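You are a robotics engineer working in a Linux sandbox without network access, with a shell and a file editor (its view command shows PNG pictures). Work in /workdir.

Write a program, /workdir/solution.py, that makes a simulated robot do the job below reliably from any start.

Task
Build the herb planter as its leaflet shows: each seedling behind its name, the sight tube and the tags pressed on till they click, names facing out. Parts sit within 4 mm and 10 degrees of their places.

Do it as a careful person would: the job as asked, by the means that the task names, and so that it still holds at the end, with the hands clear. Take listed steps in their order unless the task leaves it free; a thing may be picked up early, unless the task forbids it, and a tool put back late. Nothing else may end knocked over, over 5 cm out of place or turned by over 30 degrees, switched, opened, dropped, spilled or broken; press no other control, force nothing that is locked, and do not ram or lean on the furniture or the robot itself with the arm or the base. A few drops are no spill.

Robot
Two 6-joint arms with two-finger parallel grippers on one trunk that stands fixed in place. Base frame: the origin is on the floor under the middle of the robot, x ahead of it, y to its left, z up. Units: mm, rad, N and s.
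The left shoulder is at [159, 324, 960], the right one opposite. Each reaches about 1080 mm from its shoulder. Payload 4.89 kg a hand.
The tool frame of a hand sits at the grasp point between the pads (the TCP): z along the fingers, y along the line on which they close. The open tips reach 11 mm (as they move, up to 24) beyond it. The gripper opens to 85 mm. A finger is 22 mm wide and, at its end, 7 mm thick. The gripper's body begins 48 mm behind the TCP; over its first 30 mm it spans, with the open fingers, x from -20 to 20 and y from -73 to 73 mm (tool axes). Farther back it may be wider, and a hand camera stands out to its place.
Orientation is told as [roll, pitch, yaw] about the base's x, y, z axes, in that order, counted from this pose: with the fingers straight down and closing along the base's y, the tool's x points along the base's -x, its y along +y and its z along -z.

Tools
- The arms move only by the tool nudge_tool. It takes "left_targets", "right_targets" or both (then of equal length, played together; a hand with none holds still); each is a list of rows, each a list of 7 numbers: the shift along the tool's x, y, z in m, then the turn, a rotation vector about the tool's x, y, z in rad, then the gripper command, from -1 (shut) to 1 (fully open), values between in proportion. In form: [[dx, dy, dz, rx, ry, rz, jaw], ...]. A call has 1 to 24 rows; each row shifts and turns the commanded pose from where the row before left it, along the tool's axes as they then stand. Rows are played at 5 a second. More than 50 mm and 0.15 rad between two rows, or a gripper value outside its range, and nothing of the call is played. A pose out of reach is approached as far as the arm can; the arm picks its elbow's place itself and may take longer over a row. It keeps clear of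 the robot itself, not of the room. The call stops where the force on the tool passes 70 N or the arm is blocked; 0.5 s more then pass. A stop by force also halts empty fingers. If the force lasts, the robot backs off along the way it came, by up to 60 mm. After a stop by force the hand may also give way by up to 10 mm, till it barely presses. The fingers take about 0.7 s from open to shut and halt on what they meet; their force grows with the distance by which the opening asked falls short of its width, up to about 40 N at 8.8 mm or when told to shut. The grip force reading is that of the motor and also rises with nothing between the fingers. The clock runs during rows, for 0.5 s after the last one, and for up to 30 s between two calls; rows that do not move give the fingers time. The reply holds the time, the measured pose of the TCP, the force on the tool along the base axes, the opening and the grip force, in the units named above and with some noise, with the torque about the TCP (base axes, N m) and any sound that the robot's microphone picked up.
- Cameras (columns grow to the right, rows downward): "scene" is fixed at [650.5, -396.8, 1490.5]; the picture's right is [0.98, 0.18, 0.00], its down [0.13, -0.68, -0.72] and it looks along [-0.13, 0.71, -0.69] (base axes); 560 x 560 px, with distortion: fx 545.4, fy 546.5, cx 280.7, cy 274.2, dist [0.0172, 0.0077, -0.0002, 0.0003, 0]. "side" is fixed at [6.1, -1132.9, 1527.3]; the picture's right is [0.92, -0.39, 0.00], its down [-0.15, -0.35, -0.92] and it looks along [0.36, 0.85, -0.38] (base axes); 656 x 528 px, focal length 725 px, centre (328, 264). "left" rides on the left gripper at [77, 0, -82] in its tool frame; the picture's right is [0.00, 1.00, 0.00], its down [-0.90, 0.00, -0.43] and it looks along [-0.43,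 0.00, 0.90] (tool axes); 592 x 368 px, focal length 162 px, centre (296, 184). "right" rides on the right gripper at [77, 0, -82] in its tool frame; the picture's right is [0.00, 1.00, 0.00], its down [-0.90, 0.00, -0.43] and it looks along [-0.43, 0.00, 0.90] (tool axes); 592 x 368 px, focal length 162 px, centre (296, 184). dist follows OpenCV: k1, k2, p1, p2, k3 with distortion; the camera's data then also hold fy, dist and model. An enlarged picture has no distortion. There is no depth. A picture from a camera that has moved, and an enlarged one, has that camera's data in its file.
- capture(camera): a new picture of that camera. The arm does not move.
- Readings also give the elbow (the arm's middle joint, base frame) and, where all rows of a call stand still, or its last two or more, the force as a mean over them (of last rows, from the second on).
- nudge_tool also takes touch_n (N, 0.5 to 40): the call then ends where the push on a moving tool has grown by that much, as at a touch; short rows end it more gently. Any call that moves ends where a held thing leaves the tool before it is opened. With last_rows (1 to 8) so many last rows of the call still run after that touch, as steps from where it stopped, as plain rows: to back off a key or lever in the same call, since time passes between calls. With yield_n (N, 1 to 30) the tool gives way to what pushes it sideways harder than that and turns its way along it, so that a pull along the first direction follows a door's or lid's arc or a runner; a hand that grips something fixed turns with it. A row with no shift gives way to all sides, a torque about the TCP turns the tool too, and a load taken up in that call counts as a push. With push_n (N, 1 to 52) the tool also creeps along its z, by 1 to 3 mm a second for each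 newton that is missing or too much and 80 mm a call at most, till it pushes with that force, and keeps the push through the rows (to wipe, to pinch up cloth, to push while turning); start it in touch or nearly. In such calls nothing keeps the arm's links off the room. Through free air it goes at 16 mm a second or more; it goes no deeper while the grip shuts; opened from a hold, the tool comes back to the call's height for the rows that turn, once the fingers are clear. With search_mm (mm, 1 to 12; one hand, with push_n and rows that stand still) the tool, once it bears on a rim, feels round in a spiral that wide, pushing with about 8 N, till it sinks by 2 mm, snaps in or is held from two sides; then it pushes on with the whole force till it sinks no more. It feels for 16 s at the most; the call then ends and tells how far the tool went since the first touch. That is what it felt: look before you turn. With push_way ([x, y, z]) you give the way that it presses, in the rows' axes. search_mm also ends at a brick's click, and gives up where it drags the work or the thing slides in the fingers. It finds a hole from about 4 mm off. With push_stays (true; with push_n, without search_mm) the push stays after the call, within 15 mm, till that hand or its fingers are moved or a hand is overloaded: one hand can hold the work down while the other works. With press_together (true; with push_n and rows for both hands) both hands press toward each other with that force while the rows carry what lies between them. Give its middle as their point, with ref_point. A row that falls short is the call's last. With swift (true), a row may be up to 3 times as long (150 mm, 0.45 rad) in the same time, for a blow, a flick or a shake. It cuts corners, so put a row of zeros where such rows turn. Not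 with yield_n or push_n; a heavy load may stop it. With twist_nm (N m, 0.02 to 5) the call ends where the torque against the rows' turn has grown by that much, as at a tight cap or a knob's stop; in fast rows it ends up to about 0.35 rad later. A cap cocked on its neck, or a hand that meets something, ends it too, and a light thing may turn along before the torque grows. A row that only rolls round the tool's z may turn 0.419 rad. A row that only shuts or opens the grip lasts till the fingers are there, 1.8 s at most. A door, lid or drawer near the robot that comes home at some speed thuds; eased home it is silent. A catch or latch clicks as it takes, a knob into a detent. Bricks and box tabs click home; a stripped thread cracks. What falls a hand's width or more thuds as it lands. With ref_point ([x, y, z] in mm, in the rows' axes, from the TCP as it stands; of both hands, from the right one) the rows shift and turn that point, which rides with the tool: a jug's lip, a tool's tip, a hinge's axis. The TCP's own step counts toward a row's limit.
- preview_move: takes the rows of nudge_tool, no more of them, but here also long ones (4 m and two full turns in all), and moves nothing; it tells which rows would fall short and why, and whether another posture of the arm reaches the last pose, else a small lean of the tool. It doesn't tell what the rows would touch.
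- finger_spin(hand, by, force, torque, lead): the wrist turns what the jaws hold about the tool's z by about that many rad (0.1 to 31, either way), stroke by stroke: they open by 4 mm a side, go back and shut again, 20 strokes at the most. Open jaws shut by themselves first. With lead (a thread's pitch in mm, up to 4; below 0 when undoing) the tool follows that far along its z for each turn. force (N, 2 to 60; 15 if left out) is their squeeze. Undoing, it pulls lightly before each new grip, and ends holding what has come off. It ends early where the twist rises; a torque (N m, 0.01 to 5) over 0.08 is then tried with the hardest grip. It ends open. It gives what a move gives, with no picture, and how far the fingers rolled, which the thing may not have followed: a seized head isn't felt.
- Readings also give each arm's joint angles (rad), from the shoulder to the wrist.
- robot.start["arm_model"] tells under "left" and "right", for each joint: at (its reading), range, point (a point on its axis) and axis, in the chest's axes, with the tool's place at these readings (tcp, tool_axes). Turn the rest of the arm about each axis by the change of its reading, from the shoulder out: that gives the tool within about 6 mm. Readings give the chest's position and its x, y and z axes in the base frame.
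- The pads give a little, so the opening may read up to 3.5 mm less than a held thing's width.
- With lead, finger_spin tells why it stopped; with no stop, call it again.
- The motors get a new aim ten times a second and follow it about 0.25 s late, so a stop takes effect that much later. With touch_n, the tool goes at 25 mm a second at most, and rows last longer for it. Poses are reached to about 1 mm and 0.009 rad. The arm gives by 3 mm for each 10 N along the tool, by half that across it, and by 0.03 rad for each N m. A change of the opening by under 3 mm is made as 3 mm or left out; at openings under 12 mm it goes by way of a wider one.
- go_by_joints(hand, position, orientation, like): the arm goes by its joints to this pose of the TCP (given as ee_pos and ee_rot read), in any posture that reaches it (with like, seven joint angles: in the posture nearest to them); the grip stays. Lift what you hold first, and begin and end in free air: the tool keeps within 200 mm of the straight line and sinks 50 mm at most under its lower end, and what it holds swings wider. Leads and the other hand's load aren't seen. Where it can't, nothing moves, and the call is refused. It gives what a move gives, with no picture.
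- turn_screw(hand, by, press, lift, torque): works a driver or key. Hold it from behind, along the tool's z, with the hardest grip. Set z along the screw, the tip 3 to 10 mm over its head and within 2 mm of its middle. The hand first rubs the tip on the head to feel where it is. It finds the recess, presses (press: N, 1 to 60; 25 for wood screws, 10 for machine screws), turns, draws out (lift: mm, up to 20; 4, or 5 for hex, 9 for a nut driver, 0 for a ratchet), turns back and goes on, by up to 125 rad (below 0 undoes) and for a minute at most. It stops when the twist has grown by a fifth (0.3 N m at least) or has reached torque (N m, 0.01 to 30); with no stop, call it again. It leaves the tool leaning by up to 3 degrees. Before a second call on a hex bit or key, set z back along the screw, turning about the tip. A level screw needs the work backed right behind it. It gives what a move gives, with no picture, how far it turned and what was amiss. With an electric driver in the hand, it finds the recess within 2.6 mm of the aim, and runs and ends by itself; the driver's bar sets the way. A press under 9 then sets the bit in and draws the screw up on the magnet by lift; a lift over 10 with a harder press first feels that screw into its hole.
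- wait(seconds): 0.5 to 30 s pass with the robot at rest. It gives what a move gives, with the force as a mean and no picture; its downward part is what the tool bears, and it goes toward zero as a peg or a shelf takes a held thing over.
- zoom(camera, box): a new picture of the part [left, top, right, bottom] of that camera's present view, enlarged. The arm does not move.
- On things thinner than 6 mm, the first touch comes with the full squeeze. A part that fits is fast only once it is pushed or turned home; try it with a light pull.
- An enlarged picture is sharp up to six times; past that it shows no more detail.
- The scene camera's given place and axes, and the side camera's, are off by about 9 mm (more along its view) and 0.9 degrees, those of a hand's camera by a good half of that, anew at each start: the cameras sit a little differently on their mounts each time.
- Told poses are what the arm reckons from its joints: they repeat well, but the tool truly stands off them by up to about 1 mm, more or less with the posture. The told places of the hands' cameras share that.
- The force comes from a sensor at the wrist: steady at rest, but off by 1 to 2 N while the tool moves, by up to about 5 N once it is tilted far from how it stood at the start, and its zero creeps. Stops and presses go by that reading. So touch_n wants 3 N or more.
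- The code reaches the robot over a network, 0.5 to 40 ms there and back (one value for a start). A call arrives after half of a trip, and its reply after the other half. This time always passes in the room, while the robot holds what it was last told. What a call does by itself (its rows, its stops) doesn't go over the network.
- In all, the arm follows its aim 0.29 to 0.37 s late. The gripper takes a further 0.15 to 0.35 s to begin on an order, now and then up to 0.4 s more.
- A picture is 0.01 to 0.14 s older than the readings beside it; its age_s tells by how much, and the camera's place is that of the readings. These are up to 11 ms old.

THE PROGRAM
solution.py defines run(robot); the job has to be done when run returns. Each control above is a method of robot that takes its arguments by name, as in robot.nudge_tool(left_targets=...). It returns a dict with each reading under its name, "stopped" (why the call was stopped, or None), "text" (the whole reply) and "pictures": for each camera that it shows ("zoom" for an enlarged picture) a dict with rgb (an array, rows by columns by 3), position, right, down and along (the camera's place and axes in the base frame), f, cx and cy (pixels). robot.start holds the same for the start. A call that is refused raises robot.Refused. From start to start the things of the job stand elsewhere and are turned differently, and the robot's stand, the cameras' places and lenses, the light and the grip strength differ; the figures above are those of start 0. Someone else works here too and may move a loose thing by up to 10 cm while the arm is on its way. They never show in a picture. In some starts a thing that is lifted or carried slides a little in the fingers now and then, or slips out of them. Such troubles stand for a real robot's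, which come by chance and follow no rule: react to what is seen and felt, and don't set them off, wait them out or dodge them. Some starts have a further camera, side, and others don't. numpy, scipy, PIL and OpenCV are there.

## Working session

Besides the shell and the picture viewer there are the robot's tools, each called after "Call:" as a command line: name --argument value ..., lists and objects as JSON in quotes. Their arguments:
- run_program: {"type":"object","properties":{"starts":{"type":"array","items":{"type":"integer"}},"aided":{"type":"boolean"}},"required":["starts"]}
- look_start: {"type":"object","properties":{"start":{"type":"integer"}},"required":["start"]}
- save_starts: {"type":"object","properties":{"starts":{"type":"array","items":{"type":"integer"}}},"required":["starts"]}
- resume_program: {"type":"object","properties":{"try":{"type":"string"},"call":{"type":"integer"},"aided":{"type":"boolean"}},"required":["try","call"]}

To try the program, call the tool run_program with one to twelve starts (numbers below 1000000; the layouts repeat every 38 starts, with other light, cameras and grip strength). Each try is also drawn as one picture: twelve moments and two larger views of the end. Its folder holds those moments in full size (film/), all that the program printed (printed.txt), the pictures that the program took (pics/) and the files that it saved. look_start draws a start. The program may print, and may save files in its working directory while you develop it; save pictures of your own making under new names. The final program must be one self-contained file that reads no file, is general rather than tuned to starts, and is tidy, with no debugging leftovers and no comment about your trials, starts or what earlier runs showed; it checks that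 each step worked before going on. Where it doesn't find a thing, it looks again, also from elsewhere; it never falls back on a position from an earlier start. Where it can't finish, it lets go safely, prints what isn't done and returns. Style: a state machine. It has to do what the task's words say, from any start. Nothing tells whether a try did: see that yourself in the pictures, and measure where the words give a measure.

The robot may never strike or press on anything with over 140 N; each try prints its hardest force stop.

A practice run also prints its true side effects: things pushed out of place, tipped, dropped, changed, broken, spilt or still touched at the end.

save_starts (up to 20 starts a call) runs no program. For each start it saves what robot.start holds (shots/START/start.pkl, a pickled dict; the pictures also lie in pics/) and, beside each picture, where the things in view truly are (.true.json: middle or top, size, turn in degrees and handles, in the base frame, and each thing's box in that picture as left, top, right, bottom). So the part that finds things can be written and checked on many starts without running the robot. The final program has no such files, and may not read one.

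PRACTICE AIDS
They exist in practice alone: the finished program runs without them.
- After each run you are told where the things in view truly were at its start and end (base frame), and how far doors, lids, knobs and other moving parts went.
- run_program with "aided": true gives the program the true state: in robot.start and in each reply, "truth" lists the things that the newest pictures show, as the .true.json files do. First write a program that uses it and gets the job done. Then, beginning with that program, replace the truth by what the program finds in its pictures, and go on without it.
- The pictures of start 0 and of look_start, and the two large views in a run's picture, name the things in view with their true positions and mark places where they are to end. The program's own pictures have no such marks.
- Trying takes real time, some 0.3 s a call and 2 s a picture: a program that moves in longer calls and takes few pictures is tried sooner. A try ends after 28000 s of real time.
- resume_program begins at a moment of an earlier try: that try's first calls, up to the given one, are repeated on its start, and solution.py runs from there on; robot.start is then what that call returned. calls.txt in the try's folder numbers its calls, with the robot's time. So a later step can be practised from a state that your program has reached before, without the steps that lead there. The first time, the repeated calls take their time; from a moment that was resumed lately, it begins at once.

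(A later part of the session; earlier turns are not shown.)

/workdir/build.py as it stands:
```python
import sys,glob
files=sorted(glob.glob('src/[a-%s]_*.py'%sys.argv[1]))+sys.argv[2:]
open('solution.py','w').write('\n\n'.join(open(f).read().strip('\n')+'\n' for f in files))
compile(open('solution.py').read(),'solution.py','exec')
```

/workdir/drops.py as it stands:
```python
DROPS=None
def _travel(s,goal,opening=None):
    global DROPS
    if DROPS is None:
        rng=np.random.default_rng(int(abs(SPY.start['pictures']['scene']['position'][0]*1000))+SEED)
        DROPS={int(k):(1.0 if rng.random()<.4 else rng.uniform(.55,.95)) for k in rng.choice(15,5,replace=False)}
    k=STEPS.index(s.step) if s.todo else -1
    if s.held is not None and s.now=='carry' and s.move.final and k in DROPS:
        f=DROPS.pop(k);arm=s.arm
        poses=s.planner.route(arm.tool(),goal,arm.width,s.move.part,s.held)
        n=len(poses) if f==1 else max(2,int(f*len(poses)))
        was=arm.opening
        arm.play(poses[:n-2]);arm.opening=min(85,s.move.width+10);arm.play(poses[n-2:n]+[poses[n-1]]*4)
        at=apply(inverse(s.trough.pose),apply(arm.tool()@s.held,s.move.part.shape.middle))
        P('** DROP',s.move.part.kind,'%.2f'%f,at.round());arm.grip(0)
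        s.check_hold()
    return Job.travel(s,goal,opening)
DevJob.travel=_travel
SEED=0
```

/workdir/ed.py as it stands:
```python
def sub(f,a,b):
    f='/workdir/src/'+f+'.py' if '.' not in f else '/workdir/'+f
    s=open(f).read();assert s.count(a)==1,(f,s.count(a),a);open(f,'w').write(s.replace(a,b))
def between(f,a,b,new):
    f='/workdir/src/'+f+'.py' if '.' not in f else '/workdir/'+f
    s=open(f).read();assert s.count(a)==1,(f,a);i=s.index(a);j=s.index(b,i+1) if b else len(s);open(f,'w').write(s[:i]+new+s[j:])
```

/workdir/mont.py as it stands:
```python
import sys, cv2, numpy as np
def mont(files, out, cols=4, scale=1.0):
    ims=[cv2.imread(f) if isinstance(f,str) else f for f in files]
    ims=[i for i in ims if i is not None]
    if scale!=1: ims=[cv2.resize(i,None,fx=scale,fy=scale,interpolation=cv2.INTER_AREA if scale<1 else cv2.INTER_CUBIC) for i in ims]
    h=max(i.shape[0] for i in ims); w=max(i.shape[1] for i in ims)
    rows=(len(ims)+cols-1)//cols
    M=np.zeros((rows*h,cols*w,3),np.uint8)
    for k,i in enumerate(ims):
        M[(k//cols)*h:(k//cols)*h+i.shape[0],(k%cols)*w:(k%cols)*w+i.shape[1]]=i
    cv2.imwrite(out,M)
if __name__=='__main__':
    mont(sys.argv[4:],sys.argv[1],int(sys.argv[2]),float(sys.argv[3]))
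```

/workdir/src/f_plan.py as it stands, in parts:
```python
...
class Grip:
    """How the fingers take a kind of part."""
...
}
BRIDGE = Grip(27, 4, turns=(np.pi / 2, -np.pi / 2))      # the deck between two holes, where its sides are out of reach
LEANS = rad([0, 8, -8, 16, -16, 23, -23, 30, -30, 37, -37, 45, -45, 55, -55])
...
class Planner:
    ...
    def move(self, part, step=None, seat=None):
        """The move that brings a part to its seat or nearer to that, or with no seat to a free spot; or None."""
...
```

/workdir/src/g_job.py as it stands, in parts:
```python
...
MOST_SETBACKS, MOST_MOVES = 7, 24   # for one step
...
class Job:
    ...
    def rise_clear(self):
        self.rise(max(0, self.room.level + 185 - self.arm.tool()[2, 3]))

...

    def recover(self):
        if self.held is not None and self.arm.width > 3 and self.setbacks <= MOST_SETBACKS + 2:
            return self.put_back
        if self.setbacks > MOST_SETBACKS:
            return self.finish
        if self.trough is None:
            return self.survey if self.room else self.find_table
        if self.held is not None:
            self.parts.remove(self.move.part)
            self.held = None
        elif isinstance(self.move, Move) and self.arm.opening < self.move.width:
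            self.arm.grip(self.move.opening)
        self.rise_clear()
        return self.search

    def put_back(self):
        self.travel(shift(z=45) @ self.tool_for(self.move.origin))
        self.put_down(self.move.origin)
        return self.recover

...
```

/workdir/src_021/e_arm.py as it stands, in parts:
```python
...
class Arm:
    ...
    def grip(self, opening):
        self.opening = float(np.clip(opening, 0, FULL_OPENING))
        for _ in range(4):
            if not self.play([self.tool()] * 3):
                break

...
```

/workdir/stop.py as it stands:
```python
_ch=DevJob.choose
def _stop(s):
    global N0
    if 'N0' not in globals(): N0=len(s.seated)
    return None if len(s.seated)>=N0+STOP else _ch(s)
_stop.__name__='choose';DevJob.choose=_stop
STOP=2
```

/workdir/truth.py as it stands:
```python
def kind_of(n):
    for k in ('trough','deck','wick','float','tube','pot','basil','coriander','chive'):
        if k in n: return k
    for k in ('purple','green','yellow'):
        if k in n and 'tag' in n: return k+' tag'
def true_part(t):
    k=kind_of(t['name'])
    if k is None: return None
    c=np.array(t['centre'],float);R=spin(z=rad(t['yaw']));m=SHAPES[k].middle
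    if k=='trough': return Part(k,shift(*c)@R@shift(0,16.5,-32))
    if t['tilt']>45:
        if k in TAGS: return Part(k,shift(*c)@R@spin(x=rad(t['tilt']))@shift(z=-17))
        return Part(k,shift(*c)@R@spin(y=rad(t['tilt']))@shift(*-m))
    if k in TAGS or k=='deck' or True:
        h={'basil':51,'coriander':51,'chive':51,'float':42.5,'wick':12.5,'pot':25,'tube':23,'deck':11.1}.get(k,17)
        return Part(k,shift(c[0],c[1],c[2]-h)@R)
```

```bash
cd /workdir && cat src/d_survey.py; cat runs/023_start23/log.txt | cut -c1-200 | head -50
```

```text
# ------------------------------------------------------------- the work place

NEXT_DOOR = 692.0   # this far from the table's left edge, beyond a tape, another kit begins
SHEET = Block(None, (-3, 300), (-212, 212), (-5, 1))
SHEET_STAND = Block(None, (15, 200), (-212, 212), (0, 12))
SHEET_SLOPE = spin(y=rad(-62))
SHAPES["leaflet"] = Shape([    # the planter from above, its shelf, and the planter from the front
    Flat("print", (36, -191), (82, -191), (82, -11), (36, -11)),
    Flat("print", (12, -146), (36, -146), (36, -19), (12, -19)),
    Flat("print", (62, 162), (75, 150), (58, 40), (27, 41), (14, 50), (14, 82), (25, 160)),
], round_=False)


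class Room:
    """The table, the walls behind and beside it, the leaflet on its stand, and the kit next door."""

    def __init__(self, front, left, level):
        self.front, self.left, self.level = front, left, level
        self.leaflet = shift(front + 400, left - 345, level)    # the middle of its lower edge
        self.leaflet_home = self.leaflet                        # where it stood at first
        self.headroom = 78.0                                    # the height kept over the other kit
        self.width = 700.0                                      # of the part of the table that is searched

    def with_leaflet_slid(self, way):
        other = copy.copy(self)
        other.leaflet = self.leaflet @ shift(y=way)
        return other

    def leaflet_gap(self, points):
        local = apply(inverse(self.leaflet), points)
        return np.minimum(SHEET.distance(apply(inverse(SHEET_SLOPE), local)), SHEET_STAND.distance(local))

    def distance(self, points):
        x, y, z = points.T
        beyond = y - self.left + NEXT_DOOR
        ahead = apply(inverse(self.leaflet_home @ SHEET_SLOPE), points)[:, 2]
        corners = [(x - 215, z - 810, 0 * x),                               # the robot's stand
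                   (beyond, z - self.level - self.headroom, 0 * x),         # the other kit
                   (beyond + 25, z - self.level - 280, ahead - 20)]         # its leaflet
        return np.min([*np.linalg.norm(np.maximum(corners, 0), axis=1), self.leaflet_gap(points),
                       self.left + 12 - y, self.front + 680 - x], 0)

    def holds(self, points, margin=0.0):
        """Which points lie over the kit's part of the table, off the leaflet."""
        points = np.atleast_2d(points)
        x, y = points[:, 0] - self.front, self.left - points[:, 1]
        local = apply(inverse(self.leaflet), points)
        under_leaflet = (local[:, 0] > -margin) & (np.abs(local[:, 1]) < 205 + margin)
        return (x > margin) & (x < 580 - margin) & (y > margin) & (y < self.width - margin) & ~under_leaflet

    def in_sight(self, view, point):
        """Whether a point is in a picture, and not behind the leaflet."""
        return view.shows(view.project(point)[0]) and self.leaflet_gap(np.linspace(point, view.pose[:3, 3], 80)[4:]).min() > 0


def plan_view(view, image, xs, ys, level):
    """An image as it lies on a level, rows along x and columns along y; nan where it isn't seen."""
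    x, y = np.meshgrid(xs, ys, indexing="ij")
    pixels = view.project(np.stack([x, y, np.full(x.shape, level)], -1))[0]
    seen = view.shows(pixels)
    values = sample(image, pixels)
    return np.where(seen if values.ndim == 2 else seen[..., None], values, np.nan)


def find_table(view, level):
    """The table's front and left edges from its wooden border; also sets the camera's white."""
    top = plan_view(view, view.rgb, np.arange(480, 700, 5), np.arange(-100, 500, 5), level)
    view.camera.white = np.nanpercentile(top.reshape(-1, 3), 65, axis=0)
    xs, ys = np.arange(200, 900, 2.0), np.arange(-200, 950, 2.0)
    wood = np.nan_to_num(plan_view(view, view.tint("wood"), xs, ys, level))
    pale = np.nan_to_num(plan_view(view, view.tint("pale"), xs, ys, level))
    ahead = (ys > -100) & (ys < 480)
    border, inside = wood[:, ahead].mean(1), pale[:, ahead].mean(1)
    rows = range(8, len(xs) - 130)
    merits = [border[i - 6:i].mean() + inside[i:i + 20].mean() - inside[i - 6:i].mean() for i in rows]
    row = rows[int(np.argmax(merits))]
    border = wood[row:row + 130].mean(0)
    columns = range(int(np.searchsorted(ys, 400)), len(ys) - 8)
    contrasts = [border[i:i + 5].mean() - border[i - 8:i - 1].mean() for i in columns]
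    column = columns[int(np.argmax(contrasts))]
    if max(merits) < 0.9 or max(contrasts) < 0.15:
        return None
    return Room(xs[row] - 15, ys[column] + 14, level)


def find_leaflet(views, room):
    """Places the leaflet by the drawings along its lower edge; tells whether they were seen."""
    poses = [room.leaflet @ spin(z=rad(a)) @ SHEET_SLOPE for a in range(-6, 7, 2)]
    score, pose = search(views, SHAPES["leaflet"], poses, grid(90, 5), 4.0)
    sheet = Part("leaflet", pose)
    refine(views, sheet, (), (6, 4, 2.5, 1.6))
    if score > 0.45:
        room.leaflet = sheet.pose @ inverse(SHEET_SLOPE)
    return score > 0.45


def seeds(views, room, colour, height, size):
    """Places on the table where a patch of a colour, at least size mm thick, is seen."""
    places = []
    for view in views:
        scale = view.focus / (view.pose[2, 3] - room.level)
        mask = (view.tint(colour) > 0.5).astype(np.uint8)
        depth = cv2.distanceTransform(mask, cv2.DIST_L2, 3)
        window = int(12 * scale) * 2 + 1
        tops = (depth >= ndimage.maximum_filter(depth, window)) & (depth > size * scale / 2)
        pixels = np.argwhere(tops)[:, ::-1].astype(float)
        pixels = pixels[view.shows(pixels)]
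        points = view.ground(pixels, room.level + height)
        places += list(points[room.holds(points, -10)])
    kept = []
    for place in places:
        if all(np.linalg.norm(place - other) > 12 for other in kept):
            kept.append(place)
    return kept


def find_board(views, room, kind, heights=(0,)):
    """The trough or the deck: the biggest patch of its colour, then its outline, either way round.

    With more heights than one it may lie on other things, and aslant."""
    shape, free = SHAPES[kind], {"rise": 20, "tilt": 0.2} if len(heights) > 1 else {}
    xs, ys = room.front + np.arange(18, 400, 3.0), room.left - np.arange(18, 690, 3.0)
    level = room.level + np.mean(heights) + shape.middle[2]
    layers = np.nan_to_num([plan_view(view, view.tint(shape.colour), xs, ys, level) for view in views])
    mask = ndimage.binary_closing(layers.max(0) > 0.8, iterations=2)
    mask = ndimage.binary_opening(ndimage.binary_fill_holes(mask), iterations=4)
    labels, count = ndimage.label(mask)
    if not count:
        return None
    cells = np.argwhere(labels == 1 + np.bincount(labels.ravel())[1:].argmax())
    points = np.c_[xs[cells[:, 0]], ys[cells[:, 1]]]
    x, y = points.mean(0)
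    yaw = heading(np.linalg.svd(points - (x, y), full_matrices=False)[2][0])
    ways = []
    for half, height in itertools.product((0, np.pi), heights):
        poses = [shape.resting(x, y, room.level + height, yaw + half + rad(a)) for a in (-6, -3, 0, 3, 6)]
        score, pose = search(views, shape, poses, grid(32, 4), 5.0)
        way = Part(kind, pose)
        refine(views, way, (), (14, 9) * bool(free) + (6, 4, 2.5, 1.3, 1.0), **free)
        way.score = evidence(views, way, (), 5.0) + evidence(views, way)
        if score > 0.25 and way.score > 0.7:
            ways.append(way)
    return max(ways, key=lambda way: way.score, default=None)


def attitudes(shape, place, level, lying):
    """The poses that a part may rest in at a place: standing, or on its side."""
    if not lying:
        return [shape.resting(*place[:2], level, yaw) for yaw in ([0] if shape.round else np.arange(12) * np.pi / 12)]
    return [shape.resting(*place[:2], level, yaw, tip) for yaw in np.arange(18) * np.pi / 9 for tip in shape.lying]


def locate(views, room, kind, place, lying, others):
    """The best fitting part of a kind near a place; its score tells how well its colour and its edges show."""
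    shape, radius = SHAPES[kind], 30 if family(kind) in ("seedling", "float", "pot") else 21
    near = [view for view in views if room.in_sight(view, np.array([*place[:2], room.level + 15]))]
    if not near:
        return None
    score, pose = search(near, shape, attitudes(shape, place, room.level, lying), grid(radius, 3), 2.5)
    if score < 0.25:
        return None
    part = Part(kind, pose)
    turns = (0,) if shape.round and not lying else (-8, -4, 0, 4, 8)
    poses = [turn_about(part, pose, 0, 0, 0, rad(a)) for a in turns]
    score, part.pose = search(near, shape, poses, grid(3, 1), 1.6)
    if score < 0.3:
        return None
    refine(near, part, others)
    part.score = (score + evidence(near, part, others)) / 2
    return part


def foliage(views, part):
    """How much purple leaf, green, and broad green leaf a seedling shows, as shares of its crown's outline."""
    shares = []
    for view in views:
        crown = apply(part.pose, np.vstack([circle(13, 72), circle(15, 98)]))
        pixels, scale = view.project(crown)
        if view.shows(pixels).mean() > 0.9:
            zone = view.cover([crown]) > 0
            green = (view.tint("green") > 0.5).astype(np.uint8)
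            lit = green & (view.rgb[..., 1] > 0.5 * view.camera.white[1])
            shares.append([view.tint("purple")[zone].mean(), green[zone].mean(), lit[zone].mean()])
    return np.median(shares, 0) if shares else np.zeros(3)


SEEDS = {"wick": (13, 10), "tube": (20, 4), "float": (50, 3), "pot": (35, 8), "seedling": (28, 12), "tag": (12, 3)}
SURE = 0.66     # a part found with a lower score needs a closer look


def repeats(part, mistakes):
    return part.score < SURE and any(np.linalg.norm(part.middle - other.middle) < 12 for other in mistakes)


def find_parts(views, room, wanted, fixed, mistakes):
    """Looks for the wanted numbers of parts of each kind, off the fixed parts and unlike earlier mistakes."""
    def candidates(kind, lying):
        height, size = SEEDS[family(kind)]
        places = seeds(views, room, SHAPES[kind].colour, min(height, 15) if lying else height, size)
        places = [p for p in places if all(other.distance(p[None])[0] > 0 for other in fixed)]
        if lying:
            places = [p for p in places if all(other.score < SURE or other.distance(p[None])[0] > 3 for other in taken)]
        parts = filter(None, (locate(views, room, kind, place, lying, fixed) for place in places))
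        return [part for part in parts if part.score > 0.41 and room.holds(part.middle)[0] and not repeats(part, mistakes)]

    def choose(pool):
        chosen, left = [], dict(counts)
        for part in sorted(pool, key=lambda p: -p.score):
            core = apply(part.pose, part.shape.solid * (0.6, 0.6, 1))
            if left[part.kind] and all(other.distance(core).min() > 0 and np.linalg.norm(other.middle - part.middle) > 20
                                       for other in chosen + list(fixed)):
                chosen.append(part)
                left[part.kind] -= 1
        return chosen

    herbs = [herb for herb in HERBS if wanted.get(herb)]
    counts = {kind: count for kind, count in wanted.items() if count and kind not in HERBS and kind != "deck"}
    if herbs:
        counts[herbs[0]] = len(herbs)
    pool = [part for kind in counts for part in candidates(kind, False)]
    taken = choose(pool)
    for kind, count in counts.items():
        if sum(part.kind == kind and part.score > 0.75 for part in taken) < count or kind in TAGS + ("tube",):
            pool += candidates(kind, True)
    taken = choose(pool)
    for part in taken:
        refine(views, part, taken + list(fixed))
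    name_seedlings(views, [part for part in taken if part.kind in HERBS], herbs)
    return taken


def colour_clouds(views, room, colour, radius, place, others):
    """Clouds of points near a place, round each of which the pictures show a ball of a colour that no known part has."""
    steps = np.arange(-92, 93, 4.0)
    cells = np.stack(np.meshgrid(place[0] + steps, place[1] + steps, room.level + np.arange(3, 130, 4.0), indexing="ij"), -1)
    known = [apply(part.pose, piece.vertices) for part in others for piece in part.shape.pieces if piece.colour == colour]
    votes = np.zeros(cells.shape[:3])
    for view in views:
        patches = ndimage.binary_fill_holes((view.tint(colour) > 0.4) & (view.cover(known, 1.0) == 0))
        pixels, scale = view.project(cells)
        depth = sample(cv2.distanceTransform(patches.astype(np.uint8), cv2.DIST_L2, 3), pixels) / scale
        votes += view.shows(pixels) * np.minimum(depth / radius, 1)
    inside = votes > 0.5 * len(views) - 0.4
    if not inside.any():
        return []
    inside[inside] = np.min([part.gap(cells[inside], True) for part in others], 0) > 0
    labels, count = ndimage.label(inside)
    clouds = [labels == 1 + index for index in np.argsort(-ndimage.maximum(votes, labels, np.arange(count) + 1))[:5]]
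    return [cells[cloud][np.argsort(-votes[cloud])[:300]] for cloud in clouds]


def examine(views, part, others):
    """Whether close pictures from several sides show a part about where it is guessed to be; fits it there."""
    if part.kind in HERBS and part.upright:
        return sum(plug_shows(view, part, others) for view in views) > 1
    refine(views, part, others, (4, 2.5, 1.5, 1.2, 1.0), 4)
    return confirm(views, part, others) and part.score > SURE


def find_fallen(views, room, kind, place, others, mistakes):
    """A part in any attitude near a place, on the table or on other parts; or None."""
    shape = SHAPES[kind]
    cores = [piece for piece in shape.pieces if piece.colour == shape.colour and isinstance(piece, Round)]
    slants = np.arccos(np.linspace(1, -1, 90))
    poses = [spin(z=2.4 * k) @ spin(x=slant) @ spin(z=roll) @ shift(z=-(core.low + core.high) / 2)
             for k, slant in enumerate(slants) for core in cores
             for roll in ([0] if shape.round else np.arange(6) * np.pi / 6)]
    radius, found = 0.7 * min(cores[0].radius, 0.7 * (cores[0].high - cores[0].low)), []
    for cloud in colour_clouds(views, room, shape.colour, radius, place, others):
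        middle = cloud.mean(0)
        guesses = [search(views, shape, [shift(*middle) @ pose], cloud - middle, 2.5) for pose in poses]
        for score, pose in sorted(guesses, key=lambda guess: -guess[0])[:8]:
            part = Part(kind, pose)
            refine(views, part, others, (6, 4, 2.5, 1.5, 1.2, 1.0), 10, 0.3)
            part.score = (evidence(views, part, others) + evidence(views, part, others, 1.6)) / 2
            inner = 0.7 * part.outline + 0.3 * part.middle
            free = np.min([inner[:, 2] - room.level, *(other.gap(inner) for other in others)], 0) > 0
            if part.score > 0.5 and free.mean() > 0.7 and not repeats(part, mistakes):
                found.append(part)
    part = max(found, key=lambda part: part.score, default=None)
    if part and kind == "wick" and part.pose[2, 2] < 0:     # its ends are alike
        part.pose = part.pose @ shift(*shape.middle) @ spin(x=np.pi) @ shift(*-shape.middle)
    if part:
        up = part.pose[2, :2]       # as with any part on its side, y is to point upward
        part.pose = part.pose @ spin(z=heading(up) - np.pi / 2 if shape.round else np.pi * (up[1] < 0))
    return part


def name_seedlings(views, seedlings, herbs):
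    """Basil is purple, coriander has broad light leaves and chives have thin dark ones."""
    merits = []
    for seedling in seedlings:
        purple, green, broad = foliage(views, seedling)
        merits.append({"basil": 2 * purple - green, "coriander": green / 2 + 2 * (broad - 0.2),
                       "chive": green / 2 - 2 * (broad - 0.2)})
    names = max(itertools.permutations(herbs, len(seedlings)), key=lambda order: sum(m[h] for m, h in zip(merits, order)))
    for seedling, name in zip(seedlings, names):
        seedling.kind = name
  plan #195 wick [532. 528.] final tilt 0>0 open 44 merit 8.0 cpu 1.0
     p0 track wick 0.96 moved [0.2 0.  0. ] err [-0.9 -0.  -0.6]
     p1 track wick 0.94 moved [-0.2  0.1  0. ] err [-1.   0.  -0.6]
     p2 in_hand 0.90 d [-0.   0.3 -0.7] [-0.  -0.2  0. ] y0.3 w19.6 err [-0.1 -0.1 -1.1]
     p3 in_hand 0.94 d [-0.  -0.1  0. ] [-0. -0.  0.] y0.2 w19.6 err [-0.4 -0.5 -1.1]
     p4 track trough 0.79 moved [ 0.3  1.2 -0. ] err [-0.3  0.1 -0.1] a0.0
     #226 {'touch_n': 4} TOUCH [] off [ 0.2 -0.3 -0.5] F [-0.2, -0.3, 1.2] w 19.6
     p5 track wick 0.92 moved [-0.6  0.2 -0.6] err [-1.4  0.3 -0.4]
** 324 s the wick is in place
  plan #230 wick [862. 624.] stage tilt 23>23 open 44 merit 0.8 cpu 0.3
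     p6 track wick 0.97 moved [ 1.  -0.3 -0. ] err [-0.  -0.3 -0.6]
     p7 track wick 1.00 moved [-0.2  0.   0. ] err [-0.2 -0.3 -0.6]
     p8 in_hand 0.90 d [-0.3  0.1 -0.7] [ 0.  -0.1 -0. ] y0.1 w19.2 err [-1.  -0.1 -0.3]
     p9 in_hand 0.90 d [-0.   0.1  0. ] [-0.  -0.1  0. ] y0.1 w19.2 err [-0.7  0.  -0.1]
     #256 {'touch_n': 3} TOUCH [] off [0.4 0.  0.5] F [-0.3, -0.6, -1.0] w 19.2
     p10 track wick 0.95 moved [-0.4  0.5 -0. ] err [-1.4  0.5 -0.6]
  plan #260 wick [511. 290.] final tilt 0>0 open 44 merit 8.0 cpu 0.7
     p11 track wick 0.92 moved [ 0.3 -0.2  0. ] err [-1.1  0.4 -0.6]
     p12 track wick 0.97 moved [ 0.1 -0.1  0. ] err [-1.   0.3 -0.6]
     #273 {} the held thing left the tool []  F [0.3, -0.5, 0.4] w 22.1
     p13 in_hand 0.99 d [-0.   0.2 -0.9] [-0.  -0.1 -0. ] y0.2 w19.2 err [-0.2 -0.  -0.5]
     p14 in_hand 0.96 d [ 0.  0. -0.] [-0. -0. -0.] y0.2 w19.2 err [-0.2 -0.7 -0. ]
     p15 track trough 0.82 moved [ 0.2 -0.1 -0. ] err [-0.1 -0.  -0.1] a0.0
     #291 {'touch_n': 4} TOUCH [] off [-0.6 -0.2 -0.6] F [0.0, -0.3, 0.3] w 19.2
     p16 track wick 0.91 moved [-0.5  0.3 -0.8] err [-1.1  0.3 -0.6]
** 411 s the wick is in place
```

```bash
cd /workdir && echo "022_start27 358" > resume.txt && python3 build.py g truth.py dev.py stop.py && grep -a -n "plan #\|^\*\*" runs/022_start27/log.txt | tail -12 | cut -c1-160
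```

```text
33:  plan #214 float [357. 705.] final tilt 0>0 open 29 merit 7.9 cpu 0.5
41:** 350 s the float is in place
42:  plan #248 deck [470. 421.] final tilt 0>0 open 84 merit 7.4 cpu 0.0
64:** 442 s setback in release: the deck isn't seen in its place
66:** 497 s setback in choose: no way to take the deck
68:** 562 s setback in choose: no way to take the deck
70:** 625 s setback in choose: no way to take the deck
72:** 687 s setback in choose: no way to take the deck
74:** 752 s setback in choose: no way to take the deck
76:** 814 s setback in choose: no way to take the deck
78:** 875 s setback in choose: no way to take the deck
79:** 875 s not done: deck, tube, pot, pot, pot, basil, coriander, chive, purple tag, green tag, yellow tag
```

Call:
resume_program --try "022_start27" --call 358 --aided true

```text
start 27: the program ran to its end; ended at 1147 s after 461 calls; force stops 0; side effects: none; picture: runs/024_start27/film.png
truly, at the start (base frame, mm): planter trough middle [611.0, 442.0, 772.0], turned -89.0 degrees; planter deck middle [471.0, 421.0, 751.0], turned -93.0 degrees; felt wick middle [395.0, 434.0, 753.0], turned 147.0 degrees; herb pot middle [383.0, 583.0, 765.0], turned 0.0 degrees; basil seedling middle [524.0, 187.0, 791.0], turned -116.0 degrees; felt wick middle [464.0, 628.0, 753.0], turned 26.0 degrees; herb pot middle [621.0, 622.0, 765.0], turned 175.0 degrees; coriander seedling middle [651.0, 242.0, 791.0], turned -105.0 degrees; felt wick middle [344.0, 507.0, 753.0], turned -165.0 degrees; herb pot middle [673.0, 749.0, 765.0], turned 133.0 degrees; chive seedling middle [635.0, 131.0, 791.0], turned -90.0 degrees; water float middle [357.0, 705.0, 783.0], turned -77.0 degrees; purple name tag middle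 [353.0, 267.0, 748.0], turned 47.0 degrees; green name tag middle [442.0, 191.0, 757.0], turned -98.0 degrees; yellow name tag middle [382.0, 344.0, 757.0], turned -101.0 degrees; sight tube middle [504.0, 704.0, 753.0], turned 35.0 degrees
truly, at the end (base frame, mm): planter trough middle [610.0, 441.0, 772.0], turned -89.0 degrees; planter deck middle [555.0, 441.0, 761.0], turned -88.0 degrees; felt wick middle [625.0, 536.0, 760.0], turned 54.0 degrees; herb pot middle [383.0, 583.0, 765.0], turned 0.0 degrees; basil seedling middle [524.0, 187.0, 791.0], turned -116.0 degrees; felt wick middle [626.0, 470.0, 760.0], turned -22.0 degrees; herb pot middle [621.0, 622.0, 765.0], turned 175.0 degrees; coriander seedling middle [651.0, 242.0, 791.0], turned -105.0 degrees; felt wick middle [627.0, 404.0, 760.0], turned 158.0 degrees; herb pot middle [673.0, 749.0, 765.0], turned 133.0 degrees; chive seedling middle [635.0, 131.0, 791.0], turned -90.0 degrees; water float middle [629.0, 339.0, 790.0], turned -121.0 degrees; purple name tag middle [353.0, 267.0, 748.0], turned 47.0 degrees; green name tag middle [442.0, 191.0, 757.0], turned -98.0 degrees; yellow name tag middle [382.0, 344.0, 757.0], turned -101.0 degrees; sight tube middle [504.0, 704.0, 753.0], turned 35.0 degrees
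done 4 real 726 cpu 88
```

```bash
cd /workdir && cut -c1-190 runs/024_start27/log.txt | head -60; sed -n 42,66p runs/022_start27/log.txt | cut -c1-190
```

```text
  plan #358 deck [556. 441.] final tilt 2>0 open 34 merit -7.6 cpu 0.1
     p0 track deck 0.75 moved [-0.6  0.1 -0. ] err [ 2.  -0.3  0.7] a0.6
     p1 track deck 0.52 moved [0. 0. 0.] err [ 2.  -0.3  0.7] a0.6
     hidden? deck False
** 512 s setback in grasp: the deck isn't between the fingers
  sweep [] []
  plan #417 deck [555. 441.] final tilt 2>0 open 34 merit -9.1 cpu 0.0
     p10 track deck 0.51 moved [0. 0. 0.] err [ 2.2 -0.3  0.7] a0.5
     hidden? deck False
** 589 s setback in approach: the deck isn't where it was
  sweep [] []
  plan #475 deck [554. 441.] final tilt 15>0 open 40 merit -8.7 cpu 0.0
     p19 track deck 0.78 moved [-0.  -0.1 -0. ] err [ 1.4 -0.1  0.3] a0.6
     p20 track deck 0.94 moved [-0.3 -0.2 -0. ] err [ 1.1 -0.3  0.3] a0.6
** 684 s setback in grasp: the fingers closed to 21 mm
  sweep [] []
  plan #540 deck [554. 441.] final tilt 15>0 open 40 merit -14.9 cpu 0.0
     p29 track deck 0.90 moved [ 0.2  0.  -0. ] err [ 1.3 -0.5  0.3] a0.7
     p30 track deck 0.78 moved [ 0.1 -0.1 -0. ] err [ 1.4 -0.6  0.3] a0.7
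** 773 s setback in grasp: the fingers closed to 21 mm
  sweep [] []
  plan #604 deck [555. 440.] final tilt 15>0 open 40 merit -16.4 cpu 0.0
     p39 track deck 0.79 moved [ 0.2 -0.2 -0. ] err [ 0.8 -1.  -0.7] a0.8
     p40 track deck 0.92 moved [-0.4  0.2 -0. ] err [ 0.4 -0.7 -0.7] a0.7
** 864 s setback in grasp: the fingers closed to 21 mm
  sweep [] []
  plan #670 deck [555. 440.] final tilt 15>0 open 40 merit -22.7 cpu 0.0
     p49 track deck 0.91 moved [ 0.  -0.2 -0. ] err [ 0.6 -0.1 -0.7] a0.7
     p50 track deck 0.80 moved [0.3 0.2 0. ] err [ 0.9  0.1 -0.7] a0.7
** 956 s setback in grasp: the fingers closed to 21 mm
  sweep [] []
  plan #734 deck [554. 439.] final tilt 15>0 open 40 merit -23.8 cpu 0.0
     p59 track deck 0.78 moved [-0.2  0.3 -0. ] err [ 0.3 -0.2  0.3] a0.6
     p60 track deck 0.93 moved [-0.  -0.4 -0. ] err [ 0.2 -0.6  0.3] a0.6
** 1047 s setback in grasp: the fingers closed to 21 mm
  sweep [] []
  plan #800 deck [554. 440.] final tilt 15>0 open 40 merit -30.4 cpu 0.0
     p69 track deck 0.94 moved [ 0.4 -0.1  0. ] err [ 1.6 -0.1  0.3] a0.6
     p70 track deck 0.76 moved [-0.2 -0.2 -0. ] err [ 1.4 -0.3  0.3] a0.7
** 1138 s setback in grasp: the fingers closed to 21 mm
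** 1138 s not done: deck, tube, pot, pot, pot, basil, coriander, chive, purple tag, green tag, yellow tag
     #816 {}  ['heard: thud']  F [-0.6, 0.1, -0.8] w 85.2
  plan #248 deck [470. 421.] final tilt 0>0 open 84 merit 7.4 cpu 0.0
     p42 track deck 0.77 moved [ 0.   0.2 -0. ] err [-0.7  0.  -0. ] a0.1
     p43 track deck 0.84 moved [-0.1 -0.1 -0. ] err [-0.8 -0.1 -0. ] a0.1
     p44 in_hand 0.89 d [ 0.1 -0.1 -0.4] [ 0.   0.1 -0. ] y-0.1 w61.5 err [-0.4  0.9 -0.7] a0.2
     p45 in_hand 0.90 d [0. 0. 0.] [-0.  -0.1 -0. ] y-0.0 w61.5 err [-0.3  0.2 -1.2] a0.3
     p46 track trough 0.94 moved [-0.4  0.2 -0. ] err [-1.1 -0.5 -0.1] a0.5
     #274 {} the held thing left the tool [] off [-26.4  -1.3  62.4] F [-0.5, 0.5, 0.0] w 27.5
     p47 track deck 0.30 moved [0. 0. 0.] err [73.4  0.7 49. ] a2.5
     p47 track trough 0.61 moved [0.1 2.6 0. ] err [ 0.   3.1 -0.1] a0.1
     p47 track deck 0.30 moved [0. 0. 0.] err [73.5  0.5 49. ] a2.2
     p48 track deck 0.23 moved [0. 0. 0.] err [73.5  0.5 49. ] a2.2
     p48 track trough 0.65 moved [-0.2  0.4  0. ] err [-0.1  0.6 -0.1] a0.2
     p48 track deck 0.27 moved [0. 0. 0.] err [73.3  0.9 49. ] a2.2
     p49 track deck 0.35 moved [0. 0. 0.] err [73.3  0.9 49. ] a2.2
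     p49 track trough 0.62 moved [ 0.1 -0.9  0. ] err [-0.1 -0.2 -0.1] a0.3
     p49 track deck 0.36 moved [0. 0. 0.] err [73.4  0.1 49. ] a2.3
     p50 track deck 0.28 moved [0. 0. 0.] err [73.4  0.1 49. ] a2.3
     p50 track trough 0.53 moved [-0.2  0.3  0. ] err [-0.3  0.2 -0.1] a0.2
     p50 track deck 0.28 moved [0. 0. 0.] err [73.2  0.5 49. ] a2.2
     p51 track deck 0.32 moved [0. 0. 0.] err [73.2  0.5 49. ] a2.2
     p51 track trough 0.65 moved [ 0.2  0.2 -0. ] err [-0.1  0.4 -0.1] a0.2
     p51 track deck 0.31 moved [0. 0. 0.] err [73.4  0.7 49. ] a2.2
** 442 s setback in release: the deck isn't seen in its place
  sweep [] []
** 497 s setback in choose: no way to take the deck
```

```bash
cd /workdir && python3 show.py 024_27 19 20 29 30 cols=2 scale=1.0
```

```text
(no output)
```

View /workdir/v/a.png

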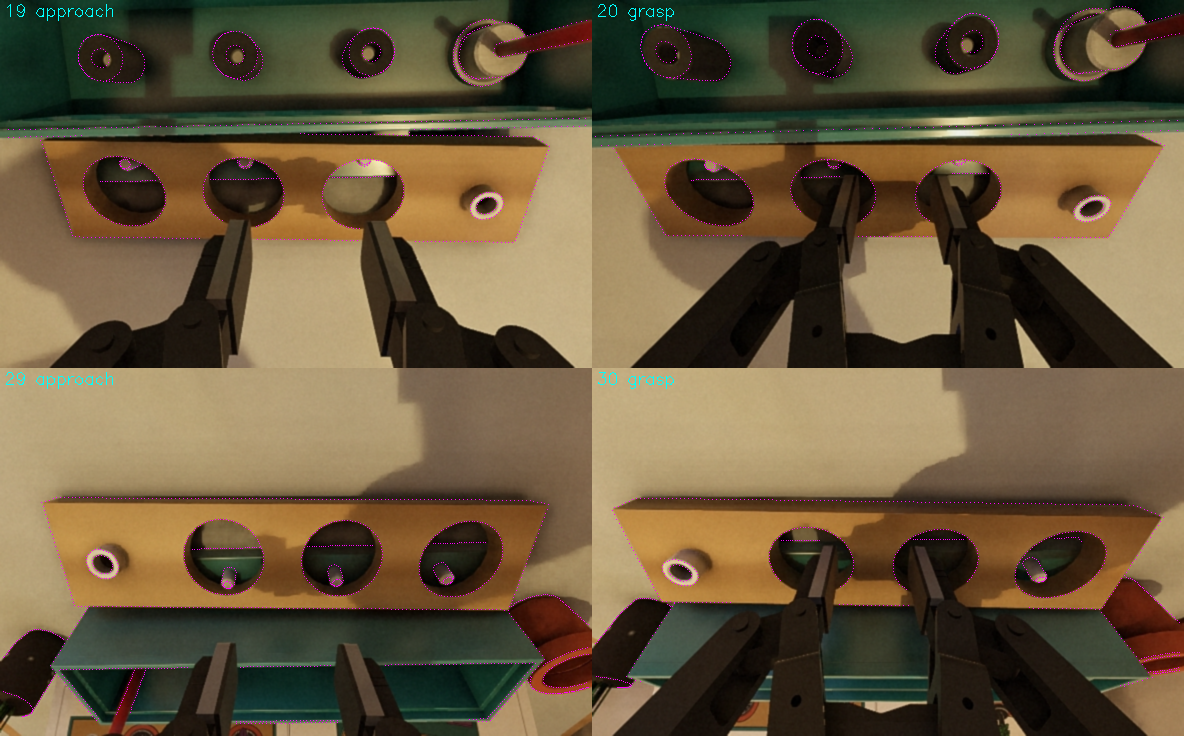

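```bash
cd /workdir && cat ed.py && python3 - <<'E'
from ed import *
sub('src/f_plan.py','BRIDGE = Grip(27, 4,','BRIDGE = Grip(23, 4,')
between('src/g_job.py','    def recover(self):','    def put_back(self):','''    def recover(self):
        holding = self.held is not None
        if holding and self.arm.width > 3:
            return self.put_back if self.setbacks <= MOST_SETBACKS + 2 else self.finish
        if holding:
            self.parts.remove(self.move.part)
            self.held = None
        elif isinstance(self.move, Move) and self.arm.opening < self.move.width:
            self.arm.grip(self.move.opening)
        if self.setbacks > MOST_SETBACKS:
            return self.finish
        if self.trough is None:
            return self.survey if self.room else self.find_table
        self.rise_clear()
        return self.search

''')
E
sed -n '/def recover/,/def finish/p' src/g_job.py
```

```text
def sub(f,a,b):
    f='/workdir/src/'+f+'.py' if '.' not in f else '/workdir/'+f
    s=open(f).read();assert s.count(a)==1,(f,s.count(a),a);open(f,'w').write(s.replace(a,b))
def between(f,a,b,new):
    f='/workdir/src/'+f+'.py' if '.' not in f else '/workdir/'+f
    s=open(f).read();assert s.count(a)==1,(f,a);i=s.index(a);j=s.index(b,i+1) if b else len(s);open(f,'w').write(s[:i]+new+s[j:])
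    def recover(self):
        holding = self.held is not None
        if holding and self.arm.width > 3:
            return self.put_back if self.setbacks <= MOST_SETBACKS + 2 else self.finish
        if holding:
            self.parts.remove(self.move.part)
            self.held = None
        elif isinstance(self.move, Move) and self.arm.opening < self.move.width:
            self.arm.grip(self.move.opening)
        if self.setbacks > MOST_SETBACKS:
            return self.finish
        if self.trough is None:
            return self.survey if self.room else self.find_table
        self.rise_clear()
        return self.search

    def put_back(self):
        self.travel(shift(z=45) @ self.tool_for(self.move.origin))
        self.put_down(self.move.origin)
        return self.recover

    def finish(self):
```

```bash
cd /workdir && python3 - <<'E'
from ed import *
sub('src/g_job.py','''            self.parts.remove(self.move.part)
            self.held = None
        elif''','''            self.held = None
            self.parts.remove(self.move.part)
        elif''')
E
python3 build.py g truth.py dev.py stop.py
```

```text
(no output)
```

Call:
resume_program --try "022_start27" --call 358 --aided true

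```text
start 27: the program ran to its end; ended at 845 s after 245 calls; force stops 0; side effects: none; picture: runs/025_start27/film.png
truly, at the start (base frame, mm): planter trough middle [611.0, 442.0, 772.0], turned -89.0 degrees; planter deck middle [471.0, 421.0, 751.0], turned -93.0 degrees; felt wick middle [395.0, 434.0, 753.0], turned 147.0 degrees; herb pot middle [383.0, 583.0, 765.0], turned 0.0 degrees; basil seedling middle [524.0, 187.0, 791.0], turned -116.0 degrees; felt wick middle [464.0, 628.0, 753.0], turned 26.0 degrees; herb pot middle [621.0, 622.0, 765.0], turned 175.0 degrees; coriander seedling middle [651.0, 242.0, 791.0], turned -105.0 degrees; felt wick middle [344.0, 507.0, 753.0], turned -165.0 degrees; herb pot middle [673.0, 749.0, 765.0], turned 133.0 degrees; chive seedling middle [635.0, 131.0, 791.0], turned -90.0 degrees; water float middle [357.0, 705.0, 783.0], turned -77.0 degrees; purple name tag middle [353.0, 267.0, 748.0], turned 47.0 degrees; green name tag middle [442.0, 191.0, 757.0], turned -98.0 degrees; yellow name tag middle [382.0, 344.0, 757.0], turned -101.0 degrees; sight tube middle [504.0, 704.0, 753.0], turned 35.0 degrees
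truly, at the end (base frame, mm): planter trough middle [610.0, 441.0, 772.0], turned -89.0 degrees; planter deck middle [626.0, 442.0, 809.0], turned -89.0 degrees; felt wick middle [625.0, 536.0, 760.0], turned 54.0 degrees; herb pot middle [383.0, 583.0, 765.0], turned 0.0 degrees; basil seedling middle [524.0, 187.0, 791.0], turned -116.0 degrees; felt wick middle [626.0, 470.0, 760.0], turned -22.0 degrees; herb pot middle [621.0, 622.0, 765.0], turned 175.0 degrees; coriander seedling middle [651.0, 242.0, 791.0], turned -105.0 degrees; felt wick middle [627.0, 404.0, 760.0], turned 158.0 degrees; herb pot middle [673.0, 749.0, 765.0], turned 133.0 degrees; chive seedling middle [635.0, 131.0, 791.0], turned -90.0 degrees; water float middle [629.0, 339.0, 790.0], turned -121.0 degrees; purple name tag middle [353.0, 267.0, 748.0], turned 47.0 degrees; green name tag middle [442.0, 191.0, 757.0], turned -98.0 degrees; yellow name tag middle [382.0, 344.0, 757.0], turned -101.0 degrees; sight tube middle [629.0, 340.0, 835.0], turned 1.0 degrees
done 6 real 400 cpu 39
```

```bash
cd /workdir && cp -r src src_025 && python3 build.py g truth.py dev.py drops.py
```

```text
(no output)
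```

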